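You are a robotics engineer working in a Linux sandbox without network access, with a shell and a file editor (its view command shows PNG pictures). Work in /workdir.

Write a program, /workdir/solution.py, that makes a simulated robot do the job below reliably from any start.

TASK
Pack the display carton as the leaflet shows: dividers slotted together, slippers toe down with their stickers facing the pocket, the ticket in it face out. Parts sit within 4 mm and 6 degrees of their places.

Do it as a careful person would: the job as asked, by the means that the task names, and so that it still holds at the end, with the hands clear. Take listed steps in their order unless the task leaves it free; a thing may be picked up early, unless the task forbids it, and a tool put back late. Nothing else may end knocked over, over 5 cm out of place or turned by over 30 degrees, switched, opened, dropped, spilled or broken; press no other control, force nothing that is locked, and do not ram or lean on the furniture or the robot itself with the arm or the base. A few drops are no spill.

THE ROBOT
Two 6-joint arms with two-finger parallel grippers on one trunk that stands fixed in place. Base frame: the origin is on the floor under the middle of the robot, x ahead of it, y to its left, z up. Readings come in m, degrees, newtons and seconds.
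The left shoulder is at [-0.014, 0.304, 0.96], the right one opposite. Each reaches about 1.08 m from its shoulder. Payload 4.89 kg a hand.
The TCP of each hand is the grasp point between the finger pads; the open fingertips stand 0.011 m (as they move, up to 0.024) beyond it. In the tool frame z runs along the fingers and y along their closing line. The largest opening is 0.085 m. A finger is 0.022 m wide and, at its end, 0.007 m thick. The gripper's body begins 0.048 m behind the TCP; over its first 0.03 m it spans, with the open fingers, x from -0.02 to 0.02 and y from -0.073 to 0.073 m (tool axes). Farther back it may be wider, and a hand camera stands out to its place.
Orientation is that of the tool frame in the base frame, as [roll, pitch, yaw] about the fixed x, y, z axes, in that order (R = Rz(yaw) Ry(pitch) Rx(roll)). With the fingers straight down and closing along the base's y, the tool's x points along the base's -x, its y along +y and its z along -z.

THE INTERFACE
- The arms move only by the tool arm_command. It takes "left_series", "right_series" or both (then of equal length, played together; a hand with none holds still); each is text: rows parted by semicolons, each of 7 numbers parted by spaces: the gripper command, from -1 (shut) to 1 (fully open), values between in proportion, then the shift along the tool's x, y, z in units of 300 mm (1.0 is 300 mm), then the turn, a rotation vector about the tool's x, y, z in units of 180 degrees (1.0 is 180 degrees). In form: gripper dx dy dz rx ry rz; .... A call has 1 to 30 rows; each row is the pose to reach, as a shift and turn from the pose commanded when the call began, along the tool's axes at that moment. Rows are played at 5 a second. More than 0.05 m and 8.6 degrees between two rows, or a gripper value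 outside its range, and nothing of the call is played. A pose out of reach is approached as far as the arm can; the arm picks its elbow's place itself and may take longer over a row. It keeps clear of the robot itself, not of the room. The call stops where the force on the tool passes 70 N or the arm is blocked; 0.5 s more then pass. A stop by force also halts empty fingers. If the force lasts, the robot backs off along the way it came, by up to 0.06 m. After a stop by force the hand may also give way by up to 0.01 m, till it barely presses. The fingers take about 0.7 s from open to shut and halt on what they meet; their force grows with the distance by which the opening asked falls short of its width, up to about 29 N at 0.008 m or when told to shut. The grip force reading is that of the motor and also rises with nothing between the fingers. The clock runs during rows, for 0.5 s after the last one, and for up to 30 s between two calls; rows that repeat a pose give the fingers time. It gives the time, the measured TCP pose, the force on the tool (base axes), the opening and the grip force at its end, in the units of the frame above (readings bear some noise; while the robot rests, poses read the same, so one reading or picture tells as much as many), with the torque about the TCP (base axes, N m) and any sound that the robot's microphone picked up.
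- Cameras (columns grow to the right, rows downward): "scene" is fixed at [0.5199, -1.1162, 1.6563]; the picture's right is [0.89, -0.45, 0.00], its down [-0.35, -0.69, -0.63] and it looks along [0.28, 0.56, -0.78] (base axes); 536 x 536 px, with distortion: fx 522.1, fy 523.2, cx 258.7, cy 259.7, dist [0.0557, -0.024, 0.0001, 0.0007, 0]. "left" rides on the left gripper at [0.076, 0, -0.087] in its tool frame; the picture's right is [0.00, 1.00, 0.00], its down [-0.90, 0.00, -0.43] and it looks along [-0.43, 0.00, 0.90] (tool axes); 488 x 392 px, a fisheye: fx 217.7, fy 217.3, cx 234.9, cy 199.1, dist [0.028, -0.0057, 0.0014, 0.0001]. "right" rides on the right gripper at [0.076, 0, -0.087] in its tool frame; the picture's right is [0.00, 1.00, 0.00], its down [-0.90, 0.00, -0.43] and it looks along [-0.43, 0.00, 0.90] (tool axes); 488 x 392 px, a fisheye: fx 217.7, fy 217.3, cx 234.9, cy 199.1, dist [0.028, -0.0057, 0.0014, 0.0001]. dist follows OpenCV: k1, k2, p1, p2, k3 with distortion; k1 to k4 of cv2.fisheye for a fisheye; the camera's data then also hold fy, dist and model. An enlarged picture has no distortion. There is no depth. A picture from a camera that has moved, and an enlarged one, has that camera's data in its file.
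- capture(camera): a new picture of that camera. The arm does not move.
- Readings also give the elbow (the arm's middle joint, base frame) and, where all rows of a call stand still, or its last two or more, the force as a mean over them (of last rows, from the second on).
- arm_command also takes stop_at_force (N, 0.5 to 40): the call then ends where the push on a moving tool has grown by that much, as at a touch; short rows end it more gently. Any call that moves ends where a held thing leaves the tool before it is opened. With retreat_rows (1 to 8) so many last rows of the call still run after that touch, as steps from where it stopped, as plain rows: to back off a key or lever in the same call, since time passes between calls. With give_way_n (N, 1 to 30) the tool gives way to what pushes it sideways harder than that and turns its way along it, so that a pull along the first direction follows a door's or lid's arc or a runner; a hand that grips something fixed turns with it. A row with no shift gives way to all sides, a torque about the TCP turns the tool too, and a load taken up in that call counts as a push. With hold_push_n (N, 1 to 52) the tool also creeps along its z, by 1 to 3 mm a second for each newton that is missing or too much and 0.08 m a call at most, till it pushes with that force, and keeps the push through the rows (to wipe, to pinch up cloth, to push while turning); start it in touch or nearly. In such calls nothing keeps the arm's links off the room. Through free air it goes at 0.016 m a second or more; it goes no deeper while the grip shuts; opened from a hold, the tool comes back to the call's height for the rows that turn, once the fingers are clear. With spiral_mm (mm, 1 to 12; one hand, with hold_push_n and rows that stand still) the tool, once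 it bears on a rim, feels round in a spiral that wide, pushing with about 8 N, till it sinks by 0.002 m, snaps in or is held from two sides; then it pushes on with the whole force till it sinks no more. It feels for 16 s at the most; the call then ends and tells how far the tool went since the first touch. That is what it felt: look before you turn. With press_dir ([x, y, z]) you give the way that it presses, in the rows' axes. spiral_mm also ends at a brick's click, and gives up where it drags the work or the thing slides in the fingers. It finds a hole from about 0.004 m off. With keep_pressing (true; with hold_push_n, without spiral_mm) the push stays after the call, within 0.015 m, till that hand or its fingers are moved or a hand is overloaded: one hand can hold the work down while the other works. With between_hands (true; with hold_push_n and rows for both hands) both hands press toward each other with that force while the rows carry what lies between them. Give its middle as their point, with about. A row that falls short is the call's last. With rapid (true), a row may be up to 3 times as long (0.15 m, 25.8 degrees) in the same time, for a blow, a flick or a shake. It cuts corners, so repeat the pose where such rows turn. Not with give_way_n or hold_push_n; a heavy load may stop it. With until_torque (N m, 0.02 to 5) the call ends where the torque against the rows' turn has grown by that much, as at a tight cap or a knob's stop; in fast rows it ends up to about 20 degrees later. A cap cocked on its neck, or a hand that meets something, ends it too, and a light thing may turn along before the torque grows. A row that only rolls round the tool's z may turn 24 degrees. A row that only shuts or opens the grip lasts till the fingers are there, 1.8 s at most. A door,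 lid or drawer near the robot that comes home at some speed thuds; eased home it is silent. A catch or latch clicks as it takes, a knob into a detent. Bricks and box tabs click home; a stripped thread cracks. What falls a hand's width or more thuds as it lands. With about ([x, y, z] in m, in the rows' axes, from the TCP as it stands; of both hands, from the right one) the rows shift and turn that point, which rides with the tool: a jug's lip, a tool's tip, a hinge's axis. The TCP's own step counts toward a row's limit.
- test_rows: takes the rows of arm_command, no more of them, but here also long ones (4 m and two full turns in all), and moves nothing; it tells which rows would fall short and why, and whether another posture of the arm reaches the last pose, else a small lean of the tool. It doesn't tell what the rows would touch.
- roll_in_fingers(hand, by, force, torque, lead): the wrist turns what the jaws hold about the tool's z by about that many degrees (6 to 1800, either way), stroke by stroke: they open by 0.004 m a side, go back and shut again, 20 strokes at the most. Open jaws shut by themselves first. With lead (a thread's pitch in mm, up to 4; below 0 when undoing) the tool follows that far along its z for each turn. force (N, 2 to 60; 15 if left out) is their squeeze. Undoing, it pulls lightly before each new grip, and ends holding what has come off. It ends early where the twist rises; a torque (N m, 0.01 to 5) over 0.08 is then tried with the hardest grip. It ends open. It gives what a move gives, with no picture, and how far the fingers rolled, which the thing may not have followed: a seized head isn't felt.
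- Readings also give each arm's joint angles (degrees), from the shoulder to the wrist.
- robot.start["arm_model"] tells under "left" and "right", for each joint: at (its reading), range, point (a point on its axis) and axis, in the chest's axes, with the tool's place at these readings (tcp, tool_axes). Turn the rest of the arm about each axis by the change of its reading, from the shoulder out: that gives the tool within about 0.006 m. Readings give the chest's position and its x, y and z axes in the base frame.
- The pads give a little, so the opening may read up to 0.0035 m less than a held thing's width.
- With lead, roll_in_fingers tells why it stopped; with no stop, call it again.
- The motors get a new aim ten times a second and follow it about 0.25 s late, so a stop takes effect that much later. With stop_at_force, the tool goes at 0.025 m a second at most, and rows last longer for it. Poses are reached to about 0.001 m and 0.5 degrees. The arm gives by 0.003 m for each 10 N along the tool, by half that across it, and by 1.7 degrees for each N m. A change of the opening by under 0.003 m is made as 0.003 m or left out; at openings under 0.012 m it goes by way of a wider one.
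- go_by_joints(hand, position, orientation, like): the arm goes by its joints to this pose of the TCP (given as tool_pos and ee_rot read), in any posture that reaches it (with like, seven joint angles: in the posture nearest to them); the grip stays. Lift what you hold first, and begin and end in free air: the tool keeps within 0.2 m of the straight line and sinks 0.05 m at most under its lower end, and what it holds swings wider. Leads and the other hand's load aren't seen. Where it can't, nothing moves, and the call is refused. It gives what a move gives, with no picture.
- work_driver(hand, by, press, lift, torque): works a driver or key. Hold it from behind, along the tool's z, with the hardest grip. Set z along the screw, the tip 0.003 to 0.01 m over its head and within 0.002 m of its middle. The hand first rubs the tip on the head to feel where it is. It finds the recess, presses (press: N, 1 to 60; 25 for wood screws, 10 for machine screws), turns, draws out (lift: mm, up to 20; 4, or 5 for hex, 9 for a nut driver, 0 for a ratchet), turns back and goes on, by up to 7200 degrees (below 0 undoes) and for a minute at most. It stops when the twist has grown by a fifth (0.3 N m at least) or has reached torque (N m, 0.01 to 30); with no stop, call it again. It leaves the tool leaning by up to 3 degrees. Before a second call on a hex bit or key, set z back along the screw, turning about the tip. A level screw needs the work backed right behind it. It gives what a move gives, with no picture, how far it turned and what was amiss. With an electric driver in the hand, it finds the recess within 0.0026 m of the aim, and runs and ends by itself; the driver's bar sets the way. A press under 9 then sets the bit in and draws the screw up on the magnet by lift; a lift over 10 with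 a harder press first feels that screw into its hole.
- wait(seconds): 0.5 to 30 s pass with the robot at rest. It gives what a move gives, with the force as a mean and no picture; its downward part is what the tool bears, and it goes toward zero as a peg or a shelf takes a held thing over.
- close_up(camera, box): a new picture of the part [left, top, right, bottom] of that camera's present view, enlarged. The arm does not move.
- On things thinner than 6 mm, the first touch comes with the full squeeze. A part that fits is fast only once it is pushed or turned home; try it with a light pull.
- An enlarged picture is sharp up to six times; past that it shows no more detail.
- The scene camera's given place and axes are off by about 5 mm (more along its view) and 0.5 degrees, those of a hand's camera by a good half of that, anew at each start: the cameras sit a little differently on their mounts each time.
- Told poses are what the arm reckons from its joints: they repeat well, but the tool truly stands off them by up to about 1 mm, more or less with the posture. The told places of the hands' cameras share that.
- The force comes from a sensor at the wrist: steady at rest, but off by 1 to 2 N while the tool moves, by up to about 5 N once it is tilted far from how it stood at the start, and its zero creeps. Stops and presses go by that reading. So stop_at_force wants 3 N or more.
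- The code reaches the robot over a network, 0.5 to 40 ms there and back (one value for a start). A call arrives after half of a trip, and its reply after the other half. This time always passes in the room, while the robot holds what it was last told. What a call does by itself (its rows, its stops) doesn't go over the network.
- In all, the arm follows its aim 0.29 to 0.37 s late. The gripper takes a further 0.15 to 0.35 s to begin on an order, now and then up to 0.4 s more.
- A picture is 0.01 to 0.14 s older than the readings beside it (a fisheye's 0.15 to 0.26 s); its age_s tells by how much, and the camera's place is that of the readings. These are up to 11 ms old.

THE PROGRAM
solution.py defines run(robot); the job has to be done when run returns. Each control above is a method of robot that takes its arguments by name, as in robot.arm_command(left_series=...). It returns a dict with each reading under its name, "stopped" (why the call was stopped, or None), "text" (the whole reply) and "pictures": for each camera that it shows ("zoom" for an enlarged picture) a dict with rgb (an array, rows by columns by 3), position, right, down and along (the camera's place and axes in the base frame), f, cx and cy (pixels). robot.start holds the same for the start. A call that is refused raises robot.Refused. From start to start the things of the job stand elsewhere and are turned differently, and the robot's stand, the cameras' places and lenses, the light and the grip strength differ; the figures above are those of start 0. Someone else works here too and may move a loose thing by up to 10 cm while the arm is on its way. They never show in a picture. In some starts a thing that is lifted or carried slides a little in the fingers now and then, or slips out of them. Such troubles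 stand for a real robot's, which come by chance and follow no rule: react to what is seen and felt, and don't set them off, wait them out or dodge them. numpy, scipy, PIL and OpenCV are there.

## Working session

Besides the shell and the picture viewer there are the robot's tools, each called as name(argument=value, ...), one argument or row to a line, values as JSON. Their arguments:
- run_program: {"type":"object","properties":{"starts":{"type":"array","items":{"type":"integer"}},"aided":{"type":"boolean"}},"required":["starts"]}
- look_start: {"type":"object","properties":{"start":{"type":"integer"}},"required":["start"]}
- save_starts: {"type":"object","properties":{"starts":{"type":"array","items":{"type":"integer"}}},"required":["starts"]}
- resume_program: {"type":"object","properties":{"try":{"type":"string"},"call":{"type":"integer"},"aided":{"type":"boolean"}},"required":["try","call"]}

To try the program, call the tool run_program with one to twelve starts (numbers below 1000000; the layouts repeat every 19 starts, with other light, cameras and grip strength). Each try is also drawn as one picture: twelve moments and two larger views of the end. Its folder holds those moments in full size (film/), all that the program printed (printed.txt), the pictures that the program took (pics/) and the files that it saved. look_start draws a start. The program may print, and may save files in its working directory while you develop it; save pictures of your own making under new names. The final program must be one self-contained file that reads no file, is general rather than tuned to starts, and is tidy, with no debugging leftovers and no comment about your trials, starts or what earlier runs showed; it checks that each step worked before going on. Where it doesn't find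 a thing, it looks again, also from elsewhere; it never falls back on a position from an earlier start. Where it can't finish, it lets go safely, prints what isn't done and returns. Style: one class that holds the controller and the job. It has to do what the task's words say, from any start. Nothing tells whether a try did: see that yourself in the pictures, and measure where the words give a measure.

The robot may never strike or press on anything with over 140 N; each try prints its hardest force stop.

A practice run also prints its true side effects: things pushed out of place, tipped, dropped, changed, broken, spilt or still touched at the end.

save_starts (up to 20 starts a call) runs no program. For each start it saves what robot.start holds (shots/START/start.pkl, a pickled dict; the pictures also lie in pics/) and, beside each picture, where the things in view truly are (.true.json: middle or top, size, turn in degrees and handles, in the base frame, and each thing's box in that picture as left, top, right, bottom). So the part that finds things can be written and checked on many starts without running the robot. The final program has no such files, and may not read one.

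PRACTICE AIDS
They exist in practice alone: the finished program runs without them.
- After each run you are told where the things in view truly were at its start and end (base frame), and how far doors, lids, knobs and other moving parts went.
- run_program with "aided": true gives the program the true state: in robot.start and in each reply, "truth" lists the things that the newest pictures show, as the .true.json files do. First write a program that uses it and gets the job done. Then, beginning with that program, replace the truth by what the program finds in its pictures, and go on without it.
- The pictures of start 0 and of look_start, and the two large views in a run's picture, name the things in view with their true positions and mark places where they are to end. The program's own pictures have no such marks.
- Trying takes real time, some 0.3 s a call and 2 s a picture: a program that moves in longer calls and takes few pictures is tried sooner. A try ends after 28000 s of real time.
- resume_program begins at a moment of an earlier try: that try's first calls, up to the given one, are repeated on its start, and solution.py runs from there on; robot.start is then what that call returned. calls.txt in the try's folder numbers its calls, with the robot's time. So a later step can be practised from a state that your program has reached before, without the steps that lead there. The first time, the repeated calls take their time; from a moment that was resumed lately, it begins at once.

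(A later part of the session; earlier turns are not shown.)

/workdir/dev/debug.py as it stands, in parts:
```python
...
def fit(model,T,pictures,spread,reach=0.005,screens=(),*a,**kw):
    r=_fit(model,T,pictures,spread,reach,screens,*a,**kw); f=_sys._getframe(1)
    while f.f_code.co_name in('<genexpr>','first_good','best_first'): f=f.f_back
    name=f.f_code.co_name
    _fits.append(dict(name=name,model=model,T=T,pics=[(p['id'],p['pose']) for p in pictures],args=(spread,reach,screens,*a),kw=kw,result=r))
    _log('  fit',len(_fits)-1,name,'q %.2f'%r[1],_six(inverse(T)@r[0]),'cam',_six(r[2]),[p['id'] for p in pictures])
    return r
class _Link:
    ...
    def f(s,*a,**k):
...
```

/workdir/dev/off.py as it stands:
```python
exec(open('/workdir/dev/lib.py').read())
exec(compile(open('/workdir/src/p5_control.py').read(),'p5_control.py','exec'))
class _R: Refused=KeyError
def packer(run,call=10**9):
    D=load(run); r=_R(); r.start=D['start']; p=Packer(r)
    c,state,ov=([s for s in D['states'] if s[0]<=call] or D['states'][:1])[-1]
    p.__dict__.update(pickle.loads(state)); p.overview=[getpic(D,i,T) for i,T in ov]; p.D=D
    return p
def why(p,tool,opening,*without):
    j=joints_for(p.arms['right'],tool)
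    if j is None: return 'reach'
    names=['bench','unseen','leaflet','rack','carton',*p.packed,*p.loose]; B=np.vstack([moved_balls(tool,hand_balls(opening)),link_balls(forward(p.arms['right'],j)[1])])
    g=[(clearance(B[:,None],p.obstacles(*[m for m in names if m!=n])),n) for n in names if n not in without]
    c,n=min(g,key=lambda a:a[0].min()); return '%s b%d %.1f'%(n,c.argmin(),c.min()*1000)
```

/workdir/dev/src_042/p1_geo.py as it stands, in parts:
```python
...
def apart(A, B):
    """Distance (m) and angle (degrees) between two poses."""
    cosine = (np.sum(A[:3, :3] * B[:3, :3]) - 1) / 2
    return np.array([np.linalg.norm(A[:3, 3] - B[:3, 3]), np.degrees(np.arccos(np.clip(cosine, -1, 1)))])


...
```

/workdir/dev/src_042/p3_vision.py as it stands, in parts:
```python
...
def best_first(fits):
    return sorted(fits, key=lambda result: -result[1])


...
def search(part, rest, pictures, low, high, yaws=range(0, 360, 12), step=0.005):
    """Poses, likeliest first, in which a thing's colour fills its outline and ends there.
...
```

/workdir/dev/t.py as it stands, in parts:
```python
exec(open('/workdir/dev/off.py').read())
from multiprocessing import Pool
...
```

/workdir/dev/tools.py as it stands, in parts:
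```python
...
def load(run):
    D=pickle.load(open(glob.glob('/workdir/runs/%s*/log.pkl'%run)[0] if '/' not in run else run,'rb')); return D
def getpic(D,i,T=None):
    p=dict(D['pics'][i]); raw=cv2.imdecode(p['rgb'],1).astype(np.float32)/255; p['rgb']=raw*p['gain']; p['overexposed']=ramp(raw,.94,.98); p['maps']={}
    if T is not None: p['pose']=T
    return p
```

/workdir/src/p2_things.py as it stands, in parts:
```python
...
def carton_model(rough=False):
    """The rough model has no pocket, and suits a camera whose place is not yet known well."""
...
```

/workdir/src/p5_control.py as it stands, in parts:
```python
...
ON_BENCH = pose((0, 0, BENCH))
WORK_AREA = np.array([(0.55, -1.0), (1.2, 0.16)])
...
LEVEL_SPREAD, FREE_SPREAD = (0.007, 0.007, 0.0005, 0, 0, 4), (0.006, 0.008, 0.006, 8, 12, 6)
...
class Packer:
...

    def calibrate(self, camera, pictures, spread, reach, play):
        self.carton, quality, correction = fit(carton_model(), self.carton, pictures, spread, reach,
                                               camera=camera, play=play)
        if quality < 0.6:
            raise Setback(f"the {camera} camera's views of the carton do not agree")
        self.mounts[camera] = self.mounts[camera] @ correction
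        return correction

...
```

```bash
cd /workdir && sed -n 420,950p src/p5_control.py
```

```text
        raise Setback("its top edge cannot be gripped")

    def seat_for(self, part, held, quarters=(0, 1, 3, 2)):
        """A free seat in the rack into which a card that is held like this can be put; or None."""
        boxes, others = self.obstacles(part), self.obstacles(part, "rack", "bench")
        for seat, spin in ((seat, spin) for k in quarters for seat in rack_seats(part[0], k) for spin in (0, 180)):
            T = self.rack @ pose(seat[:3, 3], turn("z", spin) @ seat[:3, :3])
            tool = T @ inverse(held)
            if (tool[2, 2] < -0.3 and clearance(moved_balls(T, body_balls(part)), others) > 0.012
                    and self.room_for([tool, backed(tool, 0.06), raised(tool, 0.1)], FOR_CARD, boxes) > 0.004):
                return T
        return None

    def pinch_for(self, part, T, margin):
        """A pinch on a card at T, and a seat in the rack for it then, upright if may be; or None."""
        boxes, (pinches, balls) = self.obstacles(part), card_pinches(part[0])
        gaps = clearance(balls, [(inverse(T) @ at, low, high) for at, low, high in boxes])
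        free = list(itertools.islice((
            (G, opening, held) for (G, opening, held), gap in zip(pinches, gaps)
            if gap > margin and not self.failed_before(T @ G)
            and self.room_for([backed(T @ G, by) for by in (0, 0.025, 0.05)]
                              + [raised(T @ G, up) for up in (0.03, 0.06, 0.12)], opening, boxes) > margin), 150))
        for quarters, pinch in itertools.product(([0], [1, 3]), free):
            seat = self.seat_for(part, pinch[2], quarters)
            if seat is not None:
                return *pinch, seat
        return None

    def pick_up_card(self, part, grasp, opening, held, seat):
        """Pinches a fallen card and stands it in the rack. Gives its pose there."""
        T, self.asked["right"] = self.loose[part], opening
        self.travel(backed(T @ grasp, 0.05))
        self.close_on(part, T, grasp, (CARD_HELD[0], opening))
        self.held[part] = held
        self.lift(part)
        self.stand_in_rack(part, seat)
        return seat

    def stand_in_rack(self, part, seat):
        """Stands the held card in a seat of the rack, feeling for the slot."""
        station, half = raised(seat, 0.1), CARDS[part[0]] + 0.03
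        if not self.measure_near(part, station, apply(station, corners(-half, half))) and not self.still_holding():
            raise Setback("it has left the fingers")
        tool = seat @ inverse(self.held[part])
        if self.room_for([tool], FOR_CARD, self.obstacles(), 0.3) < 0:
            tool = raised(tool, 0.01)
        self.travel(raised(tool, 0.1))
        for aside in (0, 0.0015, -0.0015, 0.003, -0.003, 0):
            self.line(raised(tool @ pose((0, aside, 0)), 0.03))
            if self.lower(raised(tool @ pose((0, aside / 2, 0)), 0.002)):
                break
        self.release(FOR_CARD)
        self.loose[part] = seat
        self.line(backed(self.tool(), 0.06))

    def slide_for(self, part):
        """Where to press on a fallen card, and where to slide it: up onto the rack, or till it can be pinched."""
        T, balls, boxes = self.loose[part], body_balls(part), self.obstacles(part)
        on_rack = bool(moved_balls(T, balls)[:, 2].max() > BENCH + RAILS[2] - 0.002)
        bearer, low, high = (self.rack, -RACK_TOP, RACK_TOP) if on_rack else self.bench
        level = frame((*T[:2, 3], BENCH + on_rack * RAILS[2] + 0.0015), T[:3, :3].T * [(1, 1, 0), (0, 0, 1), (1, 1, 0)])
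        uphill, others = -np.sign(T[2, 1]) * T[:3, 1] * (1, 1, 0), self.obstacles(part, "bench", *["rack"] * on_rack)
        slope = np.linalg.norm(uphill)
        presses = [pose(T[:3, 3] + (0, 0, fingertip(0)), pointing(spin)) for spin in (0, 45, -45, 90, -90)]
        for length, angle in itertools.product(np.arange(0.015, 0.2, 0.01), range(0, 360, 15)):
            shift = turn("z", angle) @ self.rack[:3, 0] * length
            way = [pose(share * shift) for share in np.linspace(0, 1, 13)]
            gaps = clearance(np.array([moved_balls(step @ level, balls) for step in way]), others)
            middle = apply(inverse(bearer), T[:3, 3] + shift)
            if (slope < min(shift @ uphill / length + 0.1, 0.55) and gaps.min() > min(gaps[0], 0.004) - 0.001
                    and np.minimum(middle - low, high - middle)[:2].min() > 0.008):
                press = next((tool for tool in presses if self.room_for(
                    [step @ raised(tool, 0.012) for step in way[::6]], SHUT, boxes) > 0.003), None)
                if press is not None and (slope > 0.15 or self.pinch_for(part, way[-1] @ level, 0.004)):
                    return press, way[-1] @ level
        raise Setback("there is no way to grip it")

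    def slide_card(self, part):
        """Presses on the middle of a fallen card with the fingertips and slides it. Gives its pose then."""
        press, goal = self.slide_for(part)
        self.asked["right"] = SHUT
        self.travel(raised(press, 0.07))
        self.line(raised(press, 0.014))
        self.line(raised(press, -0.003), pace=0.001, stop_at_force=3)
        shift = pose((goal[:3, 3] - press[:3, 3]) * (1, 1, 0))
        self.line(self.tool(), self.tool(), shift @ self.tool(), pace=0.003, hold_push_n=5)
        self.line(raised(self.tool(), 0.07))
        return goal

    def packing_grasp(self, part, T=None, slants=SLANTS):
        """A heel grasp by which a slipper, if need be one lying at T, can be put into its cell; or None."""
        place, boxes = self.carton @ PLACES[part], self.obstacles(part)
        for grasp in map(heel_grasp, slants):
            if T is not None:
                way = [backed(T @ grasp, by) for by in (0, 0.035, 0.07)]
                if self.failed_before(way[0]) or self.room_for(way, FOR_HEEL, boxes) < 0.002:
                    continue
            tool = place @ grasp
            if self.room_for([tool, backed(tool, 0.07), raised(tool, 0.17)], 0.03, boxes) > 0.002:
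                return grasp
        return None

    def approach_slipper(self, part, grasp, opening):
        """Goes before a slipper, and tells whether it is the one meant and still lies as it did."""
        T, self.asked["right"] = self.loose[part], opening
        self.travel(backed(T @ grasp, 0.07))
        pictures = [self.picture(apply(T, corners(-SLIPPER - 0.01, SLIPPER + 0.01)))]
        if not self.see_again(part, pictures):
            raise Setback("it is not where it was")
        named = (read_sticker(self.loose[part], pictures) or part[0], part[1])
        if named != part and named not in self.packed:
            self.loose[named] = self.loose.pop(part)
            raise Setback("this is the other one of the pair")
        return near(self.loose[part], T, 0.006, 3)

    def free_spots(self):
        """Points with bare bench, or only slippers, all round them."""
        ring = np.array([turn("z", a) @ (r, 0, 0) for a in range(0, 360, 12) for r in (0.02, 0.045, 0.065, 0.085)])
        spots = np.array([(x, y, BENCH) for x in np.arange(0.66, 0.93, 0.03) for y in np.arange(-0.84, 0.02, 0.03)])
        bare = best_colour(self.overview, ["bench", *SLIPPER_COLOURS], spots[:, None] + ring) > 0.5
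        return spots[bare.mean(1) > 0.92]

    def spot_for(self, part, T, holds, anywhere=False):
        """Where near T to let a slipper go so that its heel can then be gripped, and from which hold; or None."""
        others = self.obstacles(part, "bench")
        slants = [slant for slant in SLANTS if self.packing_grasp(part, None, [slant]) is not None][:1]
        chances = [(let_go_pose(part, inverse(held)), inverse(held)) for held in holds]
        spots = [pose(spot, turn("z", yaw)) for spot in self.free_spots() for yaw in range(-180, 1, 20) if holds]
        for spot in sorted(spots, key=lambda spot: apart(T, spot) @ (1, 0.0005)):
            lying = raised(spot, SLIPPER[2])
            if (clearance(moved_balls(lying, body_balls(part)), others) > 0.02
                    and (anywhere or self.packing_grasp(part, lying, slants) is not None)):
                for choice, (above, grasp) in enumerate(chances):
                    tool = spot @ above @ grasp
                    if self.room_for([tool, backed(tool, 0.07), raised(tool, 0.04)], WIDE, others) > 0.008:
                        return spot @ above, choice
        return None

    def lay_down(self, part, T):
        tool = T @ inverse(self.held[part])
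        self.travel(raised(tool, 0.04))
        self.line(raised(tool, 0.001), stop_at_force=5)
        self.release(WIDE)
        self.loose[part] = T
        self.line(backed(self.tool(), 0.07))

    def in_carton(self, T):
        return bool(np.all(np.abs(apply(inverse(self.carton), T[:3, 3]))[:2] < CARTON[:2] + 0.02))

    def open_grasps(self, part, margin):
        """The surest of the grasps, with their openings, for which there is room round a loose slipper."""
        T, itself = self.loose[part], body_boxes(part, np.eye(4))
        boxes = [self.bench, *grown(self.obstacles(part, "bench"), margin)]
        return list(itertools.islice((
            (G, opening) for G, opening in any_grasps(T)
            if not self.failed_before(T @ G) and self.room_for([T @ G], 0.03, boxes) > 0.001
            and self.room_for([T @ G, backed(T @ G, 0.07), raised(T @ G, 0.04)], opening, boxes) > 0.002
            and clearance(moved_balls(G, hand_balls(opening)), itself) > -0.002), 80))

    def relay_slipper(self, part):
        """Lays a slipper down anew, so that its heel can be gripped."""
        for margin in (0.01, 0, -0.005):
            grasps = self.open_grasps(part, margin)
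            plan = self.spot_for(part, self.loose[part], [squared_up(inverse(grasp)) for grasp, _ in grasps])
            if plan:
                break
        else:
            raise Setback("there is no way to grip it")
        target, choice = plan
        grasp, opening = grasps[choice]
        if self.approach_slipper(part, grasp, opening):
            self.close_on(part, self.loose[part], grasp, SLIPPER_HELD)
            self.lift(part)
            self.lay_down(part, target)

    def take_slipper(self, part):
        for _ in range(5):
            grasp = self.packing_grasp(part, self.loose[part])
            if grasp is None:
                self.relay_slipper(part)
            elif self.approach_slipper(part, grasp, FOR_HEEL):
                return self.close_on(part, self.loose[part], grasp, HEEL_HELD)
        raise Setback("its heel cannot be gripped")

    def awkwardness(self, carton):
        """By how much a carton at this pose stands beyond easy reach, or too near to the rack."""
        return max(np.hypot(*carton[:2, 3] - self.arms["right"]["points"][0, :2]) - EASY_REACH,
                   0.018 - clearance(moved_balls(carton, carton_balls()), rack_boxes(self.rack)))

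    def way_for_carton(self):
        """A grasp on the carton's near wall, and its poses on the way to facing the robot within easy reach."""
        boxes, back = self.obstacles("bench", "carton"), np.sign(self.carton[0, 1])
        spots = [pose((x, y, 0)) @ self.carton for x, y in itertools.product(np.linspace(-0.1, 0.1, 21), repeat=2)]
        spots.sort(key=lambda spot: apart(spot, self.carton)[0] + 4 * max(self.awkwardness(spot), -0.012))
        for spot, spin, sense in itertools.product(spots, (0, 180), (1, -1)):
            grasp = pose((0, back * (0.0035 - CARTON[1]), CARTON[2] - 0.008), pointing(spin))
            poses = [*(raised(blend(self.carton, spot, share), 0.002) for share in (0, 0.5, 1)), spot]
            if back < 0:
                turning = [spot @ pose((0, 0.08, 0.12), turn("z", sense * angle)) for angle in range(0, 181, 45)]
                poses = [raised(self.carton, 0.12), *turning,
                         *(spot @ pose((0, 0, height), turn("z", 180)) for height in (0.1, 0.02, 0))]
            gaps = clearance(np.array([moved_balls(T, carton_balls()) for T in poses]), boxes)
            joints = [joints_for(self.arms["right"], T @ grasp, 0.3) for T in poses]
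            if (gaps[-1] > 0.01 and gaps.min() > min(gaps[0], 0.01) - 0.001
                    and all(angles is not None for angles in joints) and np.abs(np.diff(joints, axis=0)).max() < 90):
                return grasp, poses
        raise Setback("the carton cannot be brought within reach")

    def arrange_carton(self):
        """Turns the empty carton round if its pocket faces away, and shifts it if it stands awkwardly."""
        if self.packed or self.carton[0, 1] > 0 and self.awkwardness(self.carton) < 0:
            return
        grasp, poses = self.way_for_carton()
        self.asked["right"] = FOR_CARTON
        self.travel(raised(self.carton @ grasp, 0.06))
        self.follow_carton([self.picture(self.carton_points(), "scene")])
        self.line(self.carton @ grasp, stop_at_force=8)
        self.grip(SHUT)
        if not 0.003 < self.opening() < 0.01:
            raise Setback("the fingers did not get hold of the carton")
        if self.line(*(T @ grasp for T in poses[:-1]), pace=0.015):
            self.line(poses[0] @ grasp, self.carton @ grasp, stop_at_force=10)
            raise Setback("the carton did not come along")
        self.line(poses[-1] @ grasp, stop_at_force=8)
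        self.carton = poses[-1]
        self.grip(FOR_CARTON)
        self.line(raised(self.tool(), 0.06))
        self.inspect()

    # ------------------------------------------------------------ putting in

    def release(self, opening):
        self.grip(opening)
        self.held.clear()

    def round_place(self, part):
        """Points round the opening by which a part goes into its place."""
        x, y, _ = PLACES[part][:3, 3]
        half = CARTON[0] + 0.01 if part[0] == "long" else 0.08
        return apply(self.carton, corners((x - half, -0.07, 0.05), (x + half, 0.07, CARTON[2])))

    def showing_poses(self, part, station):
        """Tool poses at the station in which the scene camera sees the held part, the least turned first."""
        boxes, tool, found = self.obstacles(), station @ inverse(self.held[part]), []
        for angles in itertools.product((0, 18, -18), (0, 18, -18), (0, 30, -30, 60, -60)):
            lifted = tool[:3, 3] + (0, 0, 0.04 * any(angles))
            turned = pose(lifted, turn("xyz", angles) @ tool[:3, :3])
            T = turned @ self.held[part]
            balls = moved_balls(T, body_balls(part))
            if not any(angles) or min(self.room_for([turned], self.opening(), boxes), clearance(balls, boxes)) > 0.015:
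                sight = shown({**self.scene, "hands": self.arm_boxes(turned)}, balls[:, :3], boxes).mean() / 0.7
                facing = abs(unit(apply(inverse(T), self.scene["pose"][:3, 3]))[1]) / 0.2 if part[0] in CARDS else 1
                found.append((min(sight, 1) * min(facing, 1) - 0.004 * np.linalg.norm(angles), turned))
        return [turned for _, turned in sorted(found, key=lambda item: -item[0])]

    def measure_held(self, part, opening):
        """Measures how the part sits in the fingers. Gives the pictures taken, or None where they don't tell."""
        T, half = self.tool() @ self.held[part], CARDS.get(part[0], SLIPPER) + 0.012
        points = apply(T, corners(-half, half))
        pictures = [self.picture(np.vstack([points, opening]), "scene"), self.picture(opening)]
        if part[0] in CARDS:
            askew = 0.5 + 2000 * max(self.opening() - 0.003, 0)
            model, spread = card_model(part[0]), (0.004, 0.0005, 0.005, askew, 3, askew)
        else:
            pictures.append(self.picture(points))
            model, spread = slipper_model(*part, self.opening() / UNSQUASHED), (0.0015, 0.006, 0.004, 3, 2, 3, 0.03)
        swings = sorted(range(-40, 41, 10), key=abs)
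        guesses = [self.tool() @ pose(R=turn("y", swing)) @ self.held[part] for swing in swings]
        about = inverse(self.held[part])[:3, 3]
        fits = [first_good(fit(model, guess, pictures, spread, 0.018, about=about) for guess in guesses)]
        if part[0] in CARDS:  # seen edge on, one face may have been taken for the other
            fits += [fit(model, fits[0][0] @ pose((0, aside, 0)), pictures, spread, 0.006, about=about)
                     for aside in (-0.003, 0.003)]
        T, quality, _ = max(fits, key=lambda result: result[1] + 0.04 * (result is fits[0]))
        if quality < 0.6:
            return None
        self.held[part] = inverse(self.tool()) @ T
        return pictures[:2]

    def measure_near(self, part, station, opening):
        """Shows the held part to the cameras till it is measured. Gives the pictures, or None."""
        for tool in self.showing_poses(part, station)[:3]:
            self.travel(tool)
            pictures = self.measure_held(part, opening)
            if pictures:
                return pictures
        return None

    def line_up(self, part, station):
        """Next to its place: measures how the held part sits in the fingers. Tells whether the carton is there."""
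        pictures = self.measure_near(part, self.carton @ station, self.round_place(part))
        if not pictures:
            raise Setback("it does not sit in the fingers as it should")
        if not near(self.tool() @ self.held[part], self.carton @ station, 0.025, 10):
            self.travel(self.carton @ station @ inverse(self.held[part]))
            pictures[1] = self.picture(self.round_place(part))
        return self.carton_seen(pictures)

    def way_in(self, part):
        """A part's poses in the carton's frame: where it is measured, and from there into its place."""
        place = PLACES[part]
        if part[0] in CARDS:
            entry = 0.049 if part[0] == "ticket" else 0.089
            return [raised(place, height) for height in (0.103, entry + 0.012, entry, -0.001)]
        place = raised(leaning(part, SET_LEAN), FLOOR_GAP)
        over = 0.18 if ("right", part[1]) in self.packed else 0.11
        return [pose((0, y, z)) @ place for y, z in (
            (-0.11 - place[1, 3], over), (-0.004, over), (-0.004, 0.084), (-0.003, 0.045), (0, 0.02), (0, 0))]

    def let_go_in_place(self, part):
        """Lets go of a part and draws back.

        A slipper's toe is off its middle, so by itself it would slump toward its little toe. It has been
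        set down leaning the other way, and one finger now pushes it nearly upright."""
        grasp = inverse(centred(self.held[part]))
        self.release({"long": FOR_CARD, "short": FOR_CARD, "ticket": 0.015}.get(part[0], FOR_HEEL))
        self.packed[part] = PLACES[part]
        if part in SLIPPERS:
            upright = self.carton @ leaning(part, REST_LEAN[part[0]])
            push = upright @ pose((LITTLE_TOE[part[0]] * (heel_width(grasp) - self.opening()) / 2, 0, 0)) @ grasp
            self.line(push, pace=0.0008)
            self.line(upright @ grasp)
        self.line(backed(self.tool(), 0.04), raised(backed(self.tool(), 0.06), 0.05))

    def put_in(self, part):
        """Lifts the held part, lowers it into its place and lets go."""
        station, *way = self.way_in(part)
        self.lift(part)
        for _ in range(3):
            if not self.line_up(part, station):
                self.spot_carton()
                continue
            # A squeezed slipper sits more askew between the pads than it will once they open.
            hold = blend(self.held[part], squared_up(self.held[part]), 0.8 * (part in SLIPPERS))
            tools = [self.carton @ T @ inverse(hold) for T in way]
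            if self.room_for(tools, self.opening(), self.obstacles(), 0.3) < -0.002:
                raise Setback("it has shifted too far in the fingers")
            if self.line(*tools[:2]):
                raise Setback("it was lost over the carton")
            if self.lower(*tools[2:]):
                return self.let_go_in_place(part)
            if not self.still_holding() or self.line(tools[0]):
                break
        raise Setback("it did not go all the way in")

    def set_straight(self, part):
        """Grips a slipper that stands askew in its cell, and sets it down anew.

        The fingers come down over its heel and draw it to the middle, so as to pass between its neighbours."""
        T, place, grasp = self.loose[part], self.carton @ PLACES[part], self.packing_grasp(part)
        if grasp is None:
            raise Setback("its heel cannot be gripped")
        grasp = pose((0, -0.016, 0)) @ grasp
        upright = T @ pose(R=turn("z", angle_about(T[:3, 2], T[:3, 1], place[:3, 1])))
        upright = upright @ pose((-apply(inverse(place), upright[:3, 3])[0], 0, 0))
        aside = upright @ pose((0.7 * apply(inverse(upright) @ T, (0, -0.063, 0))[0], 0, 0))
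        self.asked["right"] = heel_width(grasp) + 0.011
        self.travel(raised(aside @ grasp, 0.06))
        if (self.line(raised(aside @ grasp, 0.022), pace=0.008)
                or self.line(raised(upright @ grasp, 0.016), pace=0.0006)):
            raise Setback("the fingers met something on their way in")
        self.close_on(part, upright, grasp, HEEL_HELD, slack=0.012)
        goal = self.carton @ self.way_in(part)[-1] @ inverse(self.held[part])
        self.line(raised(self.tool(), 0.006), goal, pace=0.005)
        self.let_go_in_place(part)

    def sits_well(self, part, pictures):
        """Measures a part at its place. It then counts as packed, as loose or as lost."""
        place, guesses, about = self.carton @ PLACES[part], [np.eye(4)], (0, 0, 0)
        if part in DIVIDERS:
            model, spread = card_top_model(part[0]), (0.001, 0.001, 0.003, 0, 1, 0.5)
        elif part in SLIPPERS:
            model, spread, about = slipper_model(*part), (0.001, 0, 0.001, 2, 2, 3), WIDEST
            guesses = [pivot((0, 0.003, -SLIPPER[2]), (1, 0, 0), slump) @ inverse(PLACES[part]) @ leaning(part, lean)
                       for slump in (0, 9, 18) for lean in (1, 9)]
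        else:
            model, spread = card_model("ticket", "light"), (0.002, 0.001, 0.003, 2, 1, 1)
        screens = self.screens(part)
        seen, quality, _ = first_good(fit(model, place @ T, pictures, spread, 0.012, screens, about) for T in guesses)
        if part[0] == "ticket":
            seen = right_way_round("ticket", seen, pictures, screens, place)
        self.packed.pop(part, None)
        self.loose.pop(part, None)
        # The front row will push the dividers against the back row, which must not be near to tipping then.
        shaky = (part[0] == "left" and not any(foot == "right" for foot, _ in self.packed)
                 and angle_about(place[:3, 2], place[:3, 1], seen[:3, 1]) > 3.4)
        there = quality > (0.75 if part[0] == "ticket" else 0.5)
        fussy = self.tries[part] < TRIES - 3 and ("ticket", "card") not in self.packed
        if there and (near(seen, place, *WELL_PLACED) and not shaky if fussy else near(seen, place, *PLACED)):
            self.packed[part] = inverse(self.carton) @ seen
        elif there:
            self.loose[part] = seen
        return part in self.packed

    def askew(self, part):
        return part in self.loose and near(self.loose[part], self.carton @ PLACES[part], 0.025, 28)

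    def inspect(self, *sought):
        """Checks that the slippers and the ticket packed so far still sit well, and whether the sought parts do."""
        whole, *halves = (apply(self.carton, corners((left, -0.075, 0.05), (right, 0.07, 0.155)))
                          for left, right in ((-0.15, 0.15), (-0.15, 0), (0, 0.15)))
        self.face(whole, 0.33, 0, 30)
        pictures = [self.picture(whole, "scene"), *map(self.picture, halves)]
        self.follow_carton(pictures)
        for part in PLACES:
            if part in sought or part in self.packed and part not in DIVIDERS:
                self.sits_well(part, pictures)

    def pack_part(self, part):
        if part not in self.loose:
            raise Setback("it is not found")
        if part[0] in CARDS:
            self.take_card(part)
            self.put_in(part)
        elif self.askew(part):
            self.set_straight(part)
        else:
            self.take_slipper(part)
            self.put_in(part)
        half = CARDS.get(part[0], SLIPPER) + 0.01
        points = np.vstack([self.round_place(part), apply(self.carton @ PLACES[part], corners(-half, half))])
        pictures = [self.picture(points), self.picture(points, "scene")]
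        self.follow_carton(pictures)
        if not self.sits_well(part, pictures):
            self.inspect(part)

    # ------------------------------------------------------------ the whole job

    def still_holding(self):
        if self.held:
            self.play([self.tool()] * 6)
            if self.opening() < 0.001:
                self.held.clear()
        return bool(self.held)

    def empty_hand(self):
        """Draws the hand back from the work, and lays down what it still holds."""
        if self.still_holding():
            (part, T), = self.held.items()
            self.lift(part)
            self.spot_carton()
            if part[0] in CARDS:
                seat = self.seat_for(part, centred(T))
                if seat is None:
                    raise Setback("there is no room for it in the rack")
                self.stand_in_rack(part, seat)
            else:
                plan = self.spot_for(part, self.tool() @ T, [T]) or self.spot_for(part, self.tool() @ T, [T], True)
                if not plan:
                    raise Setback("there is no room to lay it down")
                self.lay_down(part, plan[0])
        elif self.tool()[2, 3] < BENCH + 0.15 or self.room_for([self.tool()], self.opening(), self.obstacles()) < 0.03:
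            self.grip(min(self.opening() + FOR_CARD, max(self.opening(), FOR_HEEL)))
            self.line(backed(self.tool(), 0.04), raised(backed(self.tool(), 0.06), 0.05))

    def recover(self, part):
        """After a setback with a part: frees the hand, and looks for everything anew."""
        sought = [other for other in PLACES if self.askew(other)]
        self.empty_hand()
        self.asked["right"] = WIDE
        self.survey()
        if not self.carton_seen(self.overview):
            self.find_carton()
        self.loose = {other: T for other, T in self.loose.items() if other not in sought}
        self.inspect(*sought, *self.lost([part]))
        if part[0] in CARDS and part not in self.packed and not self.askew(part):
            self.find_cards_again()
        self.find_slippers()
        if part in self.lost(SLIPPERS):
            self.find_fallen(part)

    def pack(self):
        """Packs the parts in the leaflet's order. Nothing else goes in while a divider is missing."""
        tries, unsure = self.tries, None
        while True:
            missing = [part for part in PLACES if part not in self.packed
                       and (tries[part] < TRIES or part in DIVIDERS)]
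            step = [part for part in missing if part[0] == missing[0][0]]
            part = min(step, key=lambda part: tries[part] // 2, default=None)
            if part is None or tries[part] == TRIES:
                return
            tries[part] += 1
            try:
                if unsure or part not in self.loose:
                    self.recover(unsure or part)
                unsure = None
                self.arrange_carton()
                if part not in self.packed:
                    self.pack_part(part)
                if step == [part] and part not in DIVIDERS:
                    self.inspect()
            except self.setbacks as setback:
                self.troubles[part], unsure = f" ({setback})", unsure or part

    def hands_clear(self):
        self.empty_hand()
        self.asked["right"] = WIDE
        self.travel(pose((0.5, -0.45, 1.1), DOWN))

    def set_down_here(self):
        """The last resort for a held part: lowers it till it bears on something, and lets go."""
        above = self.tool()
        if self.held:
            self.line(raised(above, BENCH - above[2, 3]), stop_at_force=4)
            self.release(self.opening() + 0.03)
        self.line(raised(above, 0.03), stop_at_force=15)

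    def insist(self, step):
        """Tries a step up to three times, and tells whether it worked."""
        for _ in range(3):
            try:
                step()
                return True
            except self.setbacks as setback:
                print(setback)
        return False

    def work(self):
        if self.insist(self.set_up):
            self.pack()
        if not (self.insist(self.hands_clear) or self.insist(self.set_down_here) and self.insist(self.hands_clear)):
            print("The right hand could not be drawn back.")
        missing = [" ".join(part) + self.troubles.get(part, "") for part in PLACES if part not in self.packed]
        print("Not packed: " + ", ".join(missing) if missing else "The carton is packed.")


def run(robot):
    Packer(robot).work()
```

```bash
cd /workdir && cat src/p2_things.py; cat dev/lib.py; cat dev/ms.py
```

```text
# ---------------------------------------------------------------- the things
# Carton, rack, leaflet: origin on the bench, x to the right and y to the back of someone facing them.
# Cards: origin in the middle, x along, z up, print toward -y.
# Slippers: origin in the middle, y to the toe, z from the sole to the strap.

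BENCH = 0.74
CARTON = np.array([0.1435, 0.0635, 0.085])
CARTON_FLOOR, CELL_PITCH = 0.004, 0.069
POCKET = np.array([(-0.0555, -0.0715, 0.017), (0.0555, -0.0635, 0.044)])
RACK = np.array([0.150, 0.063, 0.008])
RACK_SLOTS, RACK_SEAT, RAILS = (0.045, 0.0, -0.045), 0.077, np.array([0.14, 0.0105, 0.024])
RACK_TOP = RAILS + (0, RACK_SLOTS[0], 0)
LEAFLET_HALF_WIDTH, LEAFLET_LENGTH, LEAFLET_LEAN = 0.21, 0.297, 28
CARDS = {"long": np.array([0.1395, 0.0015, 0.038]), "short": np.array([0.0595, 0.0015, 0.038]),
         "ticket": np.array([0.05, 0.0015, 0.041])}
SLIPPER = np.array([0.031, 0.0755, 0.026])
WIDEST = np.array([0, 0.036, 0])
UNSQUASHED = 0.05  # a slipper is squashed in the ratio of the opening on its heel to this
STICKER, STICKER_RADIUS = np.array([0, -0.0508, -0.0115]), 0.0128
SLIPPER_COLOURS = ("yellow", "pink", "blue", "green")
# Sections of a left slipper in mm: y, left and right edge, and for the strap its height.
SOLE = [(-73.9, -2.7, 2.1), (-71.9, -8.8, 8.8), (-67.8, -15.1, 15.2), (-59.8, -20.8, 20.7), (-50.2, -22.2, 22.5),
        (-19.9, -23.6, 21.9), (0, -26.3, 24.6), (20, -27.9, 30.5), (35, -28.9, 31.7), (43, -27.6, 30.9),
        (52, -22.1, 29.6), (61, -13.9, 26.5), (68.1, -4.4, 22.6), (72.3, 3.6, 16.3), (73.5, 7.9, 11.7)]
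STRAP = [(-0.7, -27.5, 27.5, 51.9), (36.7, -30.7, 31.9, 42.8), (48.8, -25.1, 31.4, 39.1)]
# Holds on a slipper, the surest first: y, z, the axis along which the fingers close, and how wide they open.
HOLDS = [(0.022, -0.002, 0, 0.085), (0.024, 0.013, 1, 0.085), (-0.045, -0.012, 0, 0.08), (0.022, -0.003, 2, 0.085),
         (-0.055, -0.016, 2, 0.04)]
TOE_DOWN = np.array([(-1.0, 0, 0), (0, 0, -1), (0, -1, 0)])
LITTLE_TOE = {"left": 1, "right": -1}  # its side in the carton
WALL_GAP = 0.0023

# The parts in the leaflet's order, each with its place in the carton.
PLACES = {("long", "divider"): pose((0, 0, CARTON_FLOOR + CARDS["long"][2]))}
PLACES.update({("short", f"divider {k + 2}"): pose((k * CELL_PITCH, 0, CARTON_FLOOR + CARDS["short"][2]), turn("z", 90))
               for k in (-1, 0, 1)})
PLACES.update({(foot, SLIPPER_COLOURS[k]): pose(((k - 1.5) * CELL_PITCH, row, CARTON_FLOOR + SLIPPER[1]), TOE_DOWN)
               for foot, row, order in (("left", 0.029, (3, 2, 1, 0)), ("right", -0.029, (0, 1, 2, 3)))
               for k in order})
PLACES["ticket", "card"] = pose((0, -0.0667, 0.02 + CARDS["ticket"][2]))
SLIPPERS = [part for part in PLACES if part[0] not in CARDS]
DIVIDERS = [part for part in PLACES if part[0] in ("long", "short")]


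def leaning(part, degrees):
    """A slipper in its cell, touching the wall at its little toe and leaning away from it."""
    side = LITTLE_TOE[part[0]]
    return pose((side * WALL_GAP, 0, 0)) @ PLACES[part] @ pivot(WIDEST, (0, 0, side), degrees)


def rim(polygon, spacing=0.005):
    """Samples round a flat face (anticlockwise): point, direction, outward direction, face normal."""
    polygon = np.asarray(polygon, float)
    sides = np.roll(polygon, -1, 0) - polygon
    facing, rows = unit(np.cross(polygon, sides).sum(0)), []
    for start, side in zip(polygon, sides):
        count = max(2, round(np.linalg.norm(side) / spacing))
        rows += [(start + side * (k + 0.5) / count, unit(side), np.cross(unit(side), facing), facing)
                 for k in range(count)]
    return np.array(rows)


def level_rectangle(x, y, z):
    return [(-x, -y, z), (x, -y, z), (x, y, z), (-x, y, z)]


def sticker_ring(share=1.0):
    angles = np.linspace(0, 2 * np.pi, 16, endpoint=False)
    return STICKER + share * STICKER_RADIUS * np.c_[np.cos(angles), np.sin(angles), 0 * angles]


# A model is a list of parts: the outline of convex "solids" or the "rims" of faces, with the "colour"
# on the inner side of these edges (None for any) and how true to shape they are (m).

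def carton_model(rough=False):
    """The rough model has no pocket, and suits a camera whose place is not yet known well."""
    inner = rim(level_rectangle(*(CARTON - (0.003, 0.003, 0))), 0.008)
    inner[:, 2] *= -1
    body, tolerance = corners(CARTON * (-1, -1, 0), CARTON), 0.001 if rough else 0.0002
    return [{"solids": [body] if rough else [body, corners(*POCKET)], "colour": "card", "tolerance": tolerance},
            {"rims": inner, "colour": "vivid", "tolerance": tolerance}]


def rack_model():
    return [{"solids": [corners(RACK * (-1, -1, 0), RACK)], "colour": "card", "tolerance": 0.0005}]


def leaflet_model():
    sheet = corners((-LEAFLET_HALF_WIDTH, 0, 0), (LEAFLET_HALF_WIDTH, 0.002, LEAFLET_LENGTH))
    return [{"solids": [sheet @ turn("x", LEAFLET_LEAN)], "colour": "white", "tolerance": 0.002}]


def card_model(kind, colour=None):
    half = CARDS[kind]
    cuts = [(0, 0, 0)] if kind == "ticket" else [(0.003, 0, 0), (0, 0, 0.005)]
    outline = {"solids": [np.vstack([corners(cut - half, half - cut) for cut in cuts])],
               "colour": colour, "tolerance": 0.0003}
    slots = {"rims": np.array([((k * CELL_PITCH + side * 0.0048, y, half[2]), (0, 1, 0), (-side, 0, 0), (0, 0, 1))
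                               for k in (-1, 0, 1) for side in (-1, 1) for y in np.linspace(-0.001, 0.001, 6)]),
             "colour": "light", "tolerance": 0.0002}
    return [outline, slots] if kind == "long" else [outline]


def card_top_model(kind):
    return [{"rims": rim(level_rectangle(*(CARDS[kind] - (0 if kind == "ticket" else 0.002, 0, 0))), 0.008),
             "colour": "light", "tolerance": 0.0004}]


def card_points(kind):
    """Points all over the faces of a card, and points in its slots or on its print."""
    x, y, z = CARDS[kind]
    face = (np.linspace(0.004 - x, x - 0.004, 14), (-y, y), np.linspace(0.004 - z, z - 0.004, 8))
    marks = {"long": ((-CELL_PITCH, 0, CELL_PITCH), (-y, y), np.linspace(0.002, 0.03, 12)),
             "short": ([0], (-y, y), np.linspace(-0.002, -0.03, 12)),
             "ticket": (np.linspace(-0.04, 0.04, 40), [-y], np.linspace(0.012, 0.03, 8))}[kind]
    return [np.array(list(itertools.product(*spans))) for spans in (face, marks)]


def rack_seats(kind, quarter):
    """A card's poses in the rack's slots, the middle one first, turned in its plane by so many quarters."""
    half, _, height = CARDS[kind][::-1] if quarter % 2 else CARDS[kind]
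    return [pose((x, y, RACK[2] + height), turn("y", 90 * quarter))
            for y in sorted(RACK_SLOTS, key=abs) for x in (RACK_SEAT, -RACK_SEAT, 0) if abs(x) + half < RAILS[0]]


def slipper_model(foot, colour, squash=1.0):
    sole = [[(x, y, z) for x in (left, right) for z in (4, 16.3)] for y, left, right in SOLE]
    arc = np.linspace(0, np.pi, 13)
    strap = [np.c_[(left + right + (right - left) * np.cos(arc)) / 2, y + 0 * arc, 15 + (top - 15) * np.sin(arc)]
             for y, left, right, top in STRAP]
    stretch = np.array([squash if foot == "left" else -squash, 1, 1]) / 1000
    solids = [(np.vstack(piece) - (0.75, 0, 26)) * stretch for piece in (sole[:6], sole[5:7], sole[6:], strap)]
    sticker = sticker_ring(1.015) * (squash, 1, 1) - stretch * (0.75, 0, 0)
    return [{"solids": solids, "colour": colour, "tolerance": 0.0004},
            {"rims": rim(sticker), "colour": None, "tolerance": 0.0003}]


def moved_model(T, model):
    """The same model, told in another frame."""
    return [{**part, "solids": [apply(T, solid) for solid in part["solids"]]} if "solids" in part else
            {**part, "rims": part["rims"] @ T[:3, :3].T + np.outer((1, 0, 0, 0), T[:3, 3])} for part in model]


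def carton_boxes(T):
    low, high = CARTON * (-1, -1, 0), CARTON
    walls = [(low, (high[0], low[1] + 0.007, high[2])), (low, (low[0] + 0.007, *high[1:])),
             ((low[0], high[1] - 0.007, 0), high), ((high[0] - 0.007, *low[1:]), high)]
    return [(T, *box) for box in (*walls, POCKET)]


@functools.cache
def carton_balls():
    """The upper and lower edges of the carton, with room for the pocket, as balls of no size."""
    outline = rim(level_rectangle(CARTON[0], -POCKET[0, 1], 0), 0.02)[:, 0]
    return np.array([(x, y, z, 0) for x, y, _ in outline for z in (0, CARTON[2])])


def rack_boxes(T):
    return [(T, RACK * (-1, -1, 0), RACK), *((T @ pose((0, y, 0)), RAILS * (-1, -1, 0), RAILS) for y in RACK_SLOTS)]


def body_boxes(part, T):
    """A part at its pose as boxes (pose, low, high)."""
    if part[0] in CARDS:
        return [(T, -CARDS[part[0]], CARDS[part[0]])]
    return [(T, np.array(low), np.array(high)) for low, high in (
        ((-0.015, -0.074, -0.026), (0.015, 0, -0.009)), ((-0.0225, -0.064, -0.026), (0.0225, 0.074, -0.009)),
        ((-0.031, 0, -0.026), (0.031, 0.055, 0.008)), ((-0.02, 0, 0), (0.02, 0.048, 0.026)))]


def body_balls(part):
    """A part as balls (x, y, z, radius) in its own frame."""
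    if part[0] in CARDS:
        x, _, z = CARDS[part[0]] - 0.003
        return np.array([(a, 0, b, 0.003) for a in np.linspace(-x, x, 9) for b in (-z, 0, z)])
    sole = [(x, y, -0.017, 0.009) for y, half in ((-0.066, 0), (-0.05, 0.014), (-0.02, 0.014), (0.04, 0.022),
                                                  (0.066, 0.01)) for x in (-half, half)]
    return np.array([*sole, (0, 0.012, 0, 0.026), (0, 0.036, -0.004, 0.022)])

for f in ('p0_head','p1_geo','p2_things','p3_vision','p4_arm'): exec(compile(open('/workdir/src/%s.py'%f).read(),f+'.py','exec'))
exec(open('/workdir/dev/tools.py').read())
# ms.py scale cols run:item[:index]...
exec(open('/workdir/dev/lib.py').read())
sc=float(sys.argv[1]); ims=[];lab=[];C={}
for a in sys.argv[3:]:
    r,a,*ix=a.split(':'); D=C.get(r) or C.setdefault(r,load(r.replace('.','_start')+('/' if 0 else '')) if '.' not in r else load('/workdir/runs/%s/log.pkl'%r.replace('.','_start')))
    if a[0]=='p': ims.append(draw(getpic(D,int(a[1:])),[],sc)); lab.append(r+' '+a); continue
    f=D['fits'][int(a[1:])]
    for j,(i,T) in enumerate(f['pics']):
        if ix and str(j) not in ix[0]: continue
        p=getpic(D,i,T)
        if p['camera']==f.get('kw',{}).get('camera','scene'): p['pose']=T@f['result'][2]
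        ims.append(draw(p,[(f['model'],f['result'][0])],sc,f['args'][2])); lab.append('%s %s p%d %s %.2f'%(r,a,i,f['name'],f['result'][1]))
sheet(ims,int(sys.argv[2]),labels=lab)
```

```bash
cd /workdir && python3 dev/ms.py 1.0 3 046.68:f14 046.68:f18:1 046.68:f28 046.68:f0 && cat dev/tools.py
```

```text
import pickle,json,glob,sys,os,time
np.set_printoptions(precision=2,suppress=True,linewidth=170)
def mk(c,corr=np.eye(4),gain=1):
    return dict(overexposed=ramp(c['rgb'].astype(np.float32)/255,.94,.98),rgb=c['rgb'].astype(np.float32)/255*np.float32(gain),f=c['f'],centre=np.array([c['cx'],c['cy']]),pose=told_pose(c)@corr,hands=hand_boxes(c['tool'],c.get('opening',0.085)) if 'tool' in c else [],maps={},tag=c.get('tag'),truth=c.get('truth'),tool=c.get('tool'),camera=c.get('cam'))
def draw(pic,items,scale=1,screens=()):
    im=cv2.resize((np.clip(pic['rgb'],0,1)*255).astype(np.uint8),None,fx=scale,fy=scale,interpolation=cv2.INTER_CUBIC if scale>1 else cv2.INTER_AREA)
    for model,T in items:
      for part in model:
        pts,n,tab=edge_candidates(part,T,pic,0.002+part['tolerance'],screens)
        if not len(pts): continue
        px=project(pic,apply(T,pts))
        ok=np.any((tab[:,7:]>0.2)&(np.abs(tab[:,2:7]-(px*n).sum(1)[:,None])<2.2*tab[:,1:2]),1)
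        for p,o in zip(px,ok): cv2.circle(im,tuple(np.round(((np.clip(p,-50,2000)+0.5)*scale-0.5)*16).astype(int).tolist()),14,(0,255,0) if o else (255,0,255),-1,cv2.LINE_AA,4)
    return im
def sheet(ims,cols,out='/workdir/dev/a.png',labels=None):
    h=max(i.shape[0] for i in ims);w=max(i.shape[1] for i in ims)
    W=np.zeros((h*((len(ims)+cols-1)//cols),w*min(cols,len(ims)),3),np.uint8)
    for k,i in enumerate(ims):
        if i.dtype!=np.uint8: i=(np.clip(i,0,1)*255).astype(np.uint8)
        if i.ndim==2: i=np.dstack([i]*3)
        W[h*(k//cols):h*(k//cols)+i.shape[0],w*(k%cols):w*(k%cols)+i.shape[1]]=i
        if labels: cv2.putText(W,str(labels[k]),(w*(k%cols)+4,h*(k//cols)+14),0,0.45,(255,255,0),1,cv2.LINE_AA)
    cv2.imwrite(out,W[...,::-1])
def brief(T): return '%s %.1f'%((T[:3,3]*1000).round(1),heading(T[:3,0]))
def load(run):
    D=pickle.load(open(glob.glob('/workdir/runs/%s*/log.pkl'%run)[0] if '/' not in run else run,'rb')); return D
def getpic(D,i,T=None):
    p=dict(D['pics'][i]); raw=cv2.imdecode(p['rgb'],1).astype(np.float32)/255; p['rgb']=raw*p['gain']; p['overexposed']=ramp(raw,.94,.98); p['maps']={}
    if T is not None: p['pose']=T
    return p
```

View /workdir/dev/a.png

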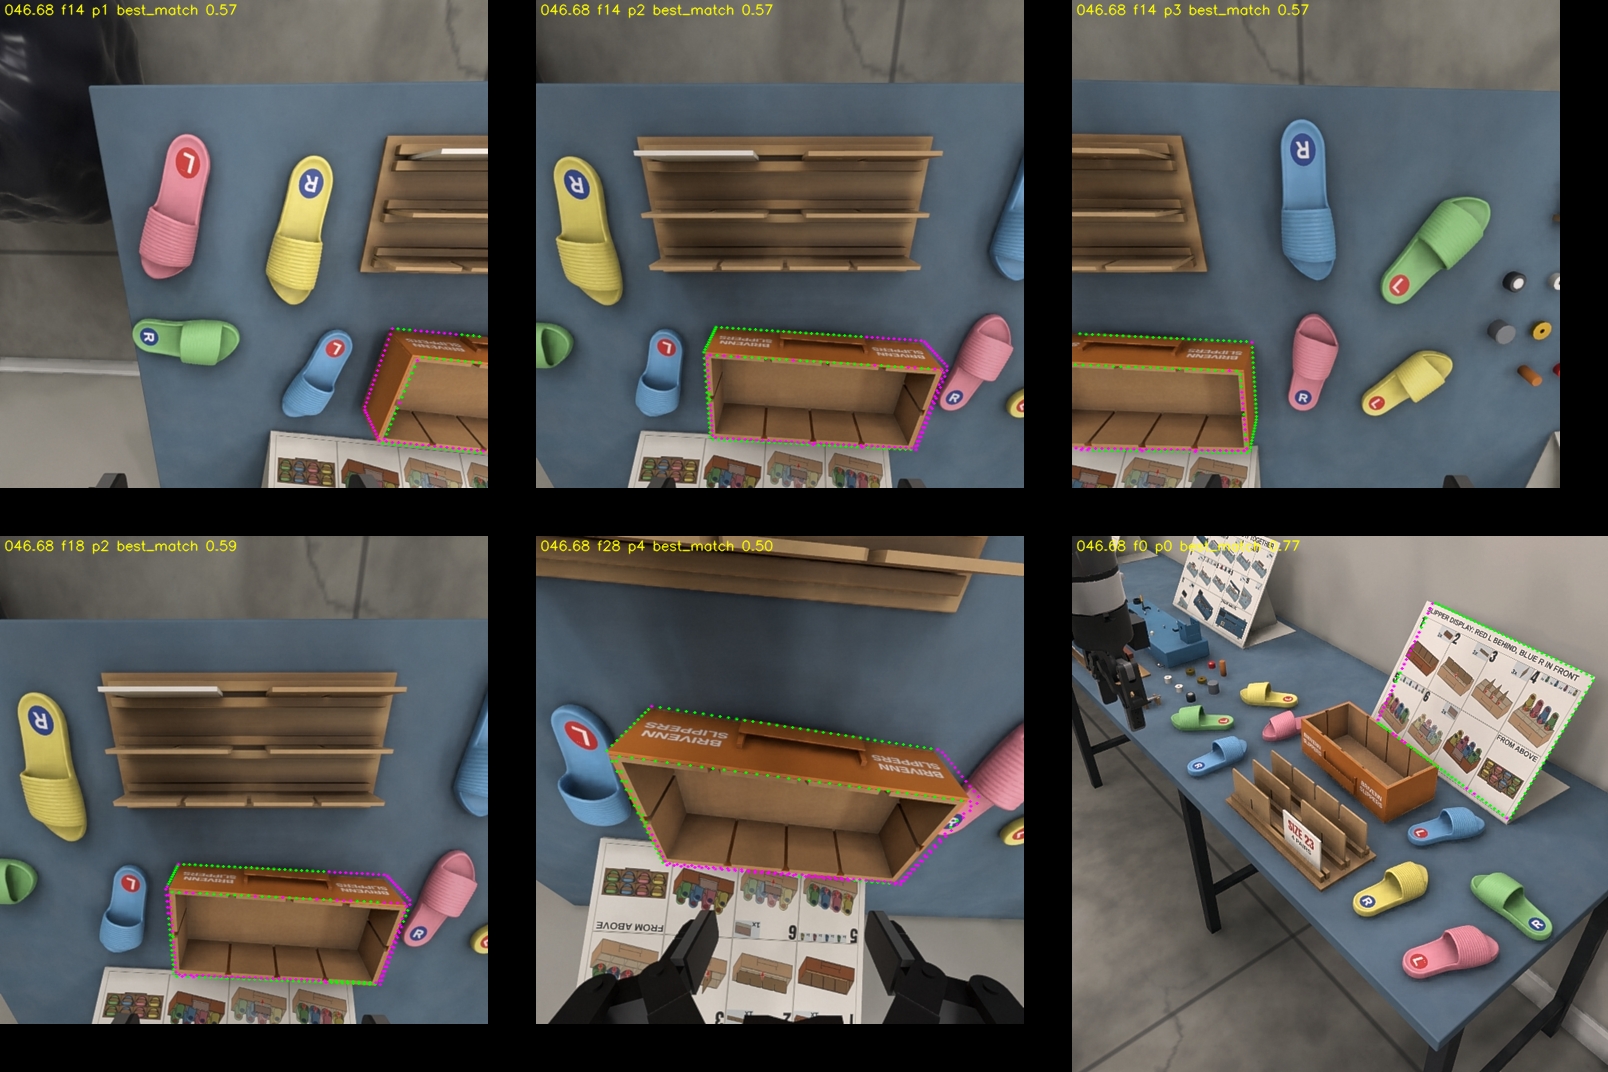

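```bash
cd /workdir && nproc && cat > dev/t_find.py <<'EOF'
exec(open('/workdir/dev/off.py').read())
from multiprocessing import Pool
PLAY=(0.003,)*3+(0.3,)*3
def one(path):
    try:
        D=load(path)
        if D['start']['t']>1 or D['pics'][0]['camera']!='scene': return None
        ps=[getpic(D,i) for i in range(5)]
        if [p['tag'] for p in ps[1:5]]!=['view']*4: return None
        m=carton_model(rough=True); ov=ps[1:4]
        g=search(m[0],ON_BENCH,ov,*WORK_AREA,range(-178,0,8))
        a=best_first(fit(m,T,ov,LEVEL_SPREAD,.014) for T in g)
        b=best_first(fit(m,T,ov,LEVEL_SPREAD,.014,camera='right',play=PLAY) for T in g)
        riv=max([q for T,q,_ in b if apart(T,b[0][0])[0]>.05] or [0])
        fa=fit(m,a[0][0],ps[4:5],LEVEL_SPREAD,.014); fb=fit(m,b[0][0],ps[4:5],LEVEL_SPREAD,.014,camera='right',play=PLAY)
        fc=fit(m,b[0][0],ps[1:5],LEVEL_SPREAD,.014,camera='right',play=PLAY)
        cal=[f for f in D['fits'] if f['name']=='calibrate']
        c=cal[0]['result'] if cal else None
        return path.split('/')[-2],a[0][1],b[0][1],riv,fa[1],fb[1],fc[1],(c[1] if c else -1),(apart(c[0],fa[0])[0]*1e3 if c else -1),(apart(c[0],fb[0])[0]*1e3 if c else -1),(apart(c[0],fc[0])[0]*1e3 if c else -1),(np.linalg.norm((c[2] if c else fc[2])[:3,3])*1e3), (cal[1]['result'][1] if len(cal)>1 else -1)
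    except Exception as e: return None
seen={}
for p in sorted(glob.glob('/workdir/runs/0[2-4]*/log.pkl')):
    if os.path.getsize(p)>3e6 and 'set_up' in open(p.replace('log.pkl','out.txt')).read(200): seen[p.split('start')[1]]=p
with Pool(8) as P: R=[r for r in P.map(one,seen.values()) if r]
print(len(R)); print('name ovOld ovNew rival frontOld frontNew joint cal errOld errNew errJoint cam scenecal')
A=np.array([r[1:] for r in R]); print('min',A.min(0));print('med',np.median(A,0));print('max',A.max(0))
for r in sorted(R,key=lambda r:min(r[1],r[4]))[:10]: print(r[0],np.array(r[1:]))
EOF
OMP_NUM_THREADS=1 timeout 550 python3 dev/t_find.py
```

```text
2
53
name ovOld ovNew rival frontOld frontNew joint cal errOld errNew errJoint cam scenecal
min [ 0.59  0.63  0.29  0.62  0.67  0.66 -1.   -1.   -1.   -1.    1.38 -1.  ]
med [0.75 0.73 0.37 0.8  0.87 0.76 0.78 3.68 2.74 2.48 3.79 0.95]
max [0.83 0.83 0.54 0.92 0.97 0.84 0.82 7.33 7.39 8.6  8.01 1.  ]
046_start68 [ 0.59  0.76  0.42  0.62  0.84  0.78 -1.   -1.   -1.   -1.    7.02 -1.  ]
025_start7 [0.69 0.7  0.54 0.62 0.76 0.7  0.73 4.19 5.31 2.95 4.55 0.95]
020_start1 [0.74 0.74 0.48 0.65 0.87 0.78 0.72 3.59 3.19 5.29 4.06 0.88]
037_start45 [0.66 0.63 0.37 0.67 0.73 0.66 0.72 3.49 3.34 2.56 4.59 0.92]
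044_start59 [0.72 0.64 0.35 0.67 0.8  0.66 0.72 2.48 1.39 1.22 2.33 1.  ]
046_start72 [0.74 0.72 0.36 0.67 0.83 0.74 0.78 3.86 0.87 2.48 2.86 0.99]
033_start38 [0.75 0.75 0.43 0.67 0.87 0.8  0.81 7.33 7.39 8.6  8.01 0.98]
030_start8 [0.67 0.69 0.38 0.67 0.67 0.69 0.73 0.81 1.1  2.17 1.63 0.96]
046_start61 [0.68 0.67 0.34 0.68 0.67 0.68 0.73 5.42 4.6  1.79 5.3  0.92]
042_start47 [0.68 0.74 0.34 0.84 0.89 0.79 0.8  3.93 3.81 1.75 4.52 0.97]
```

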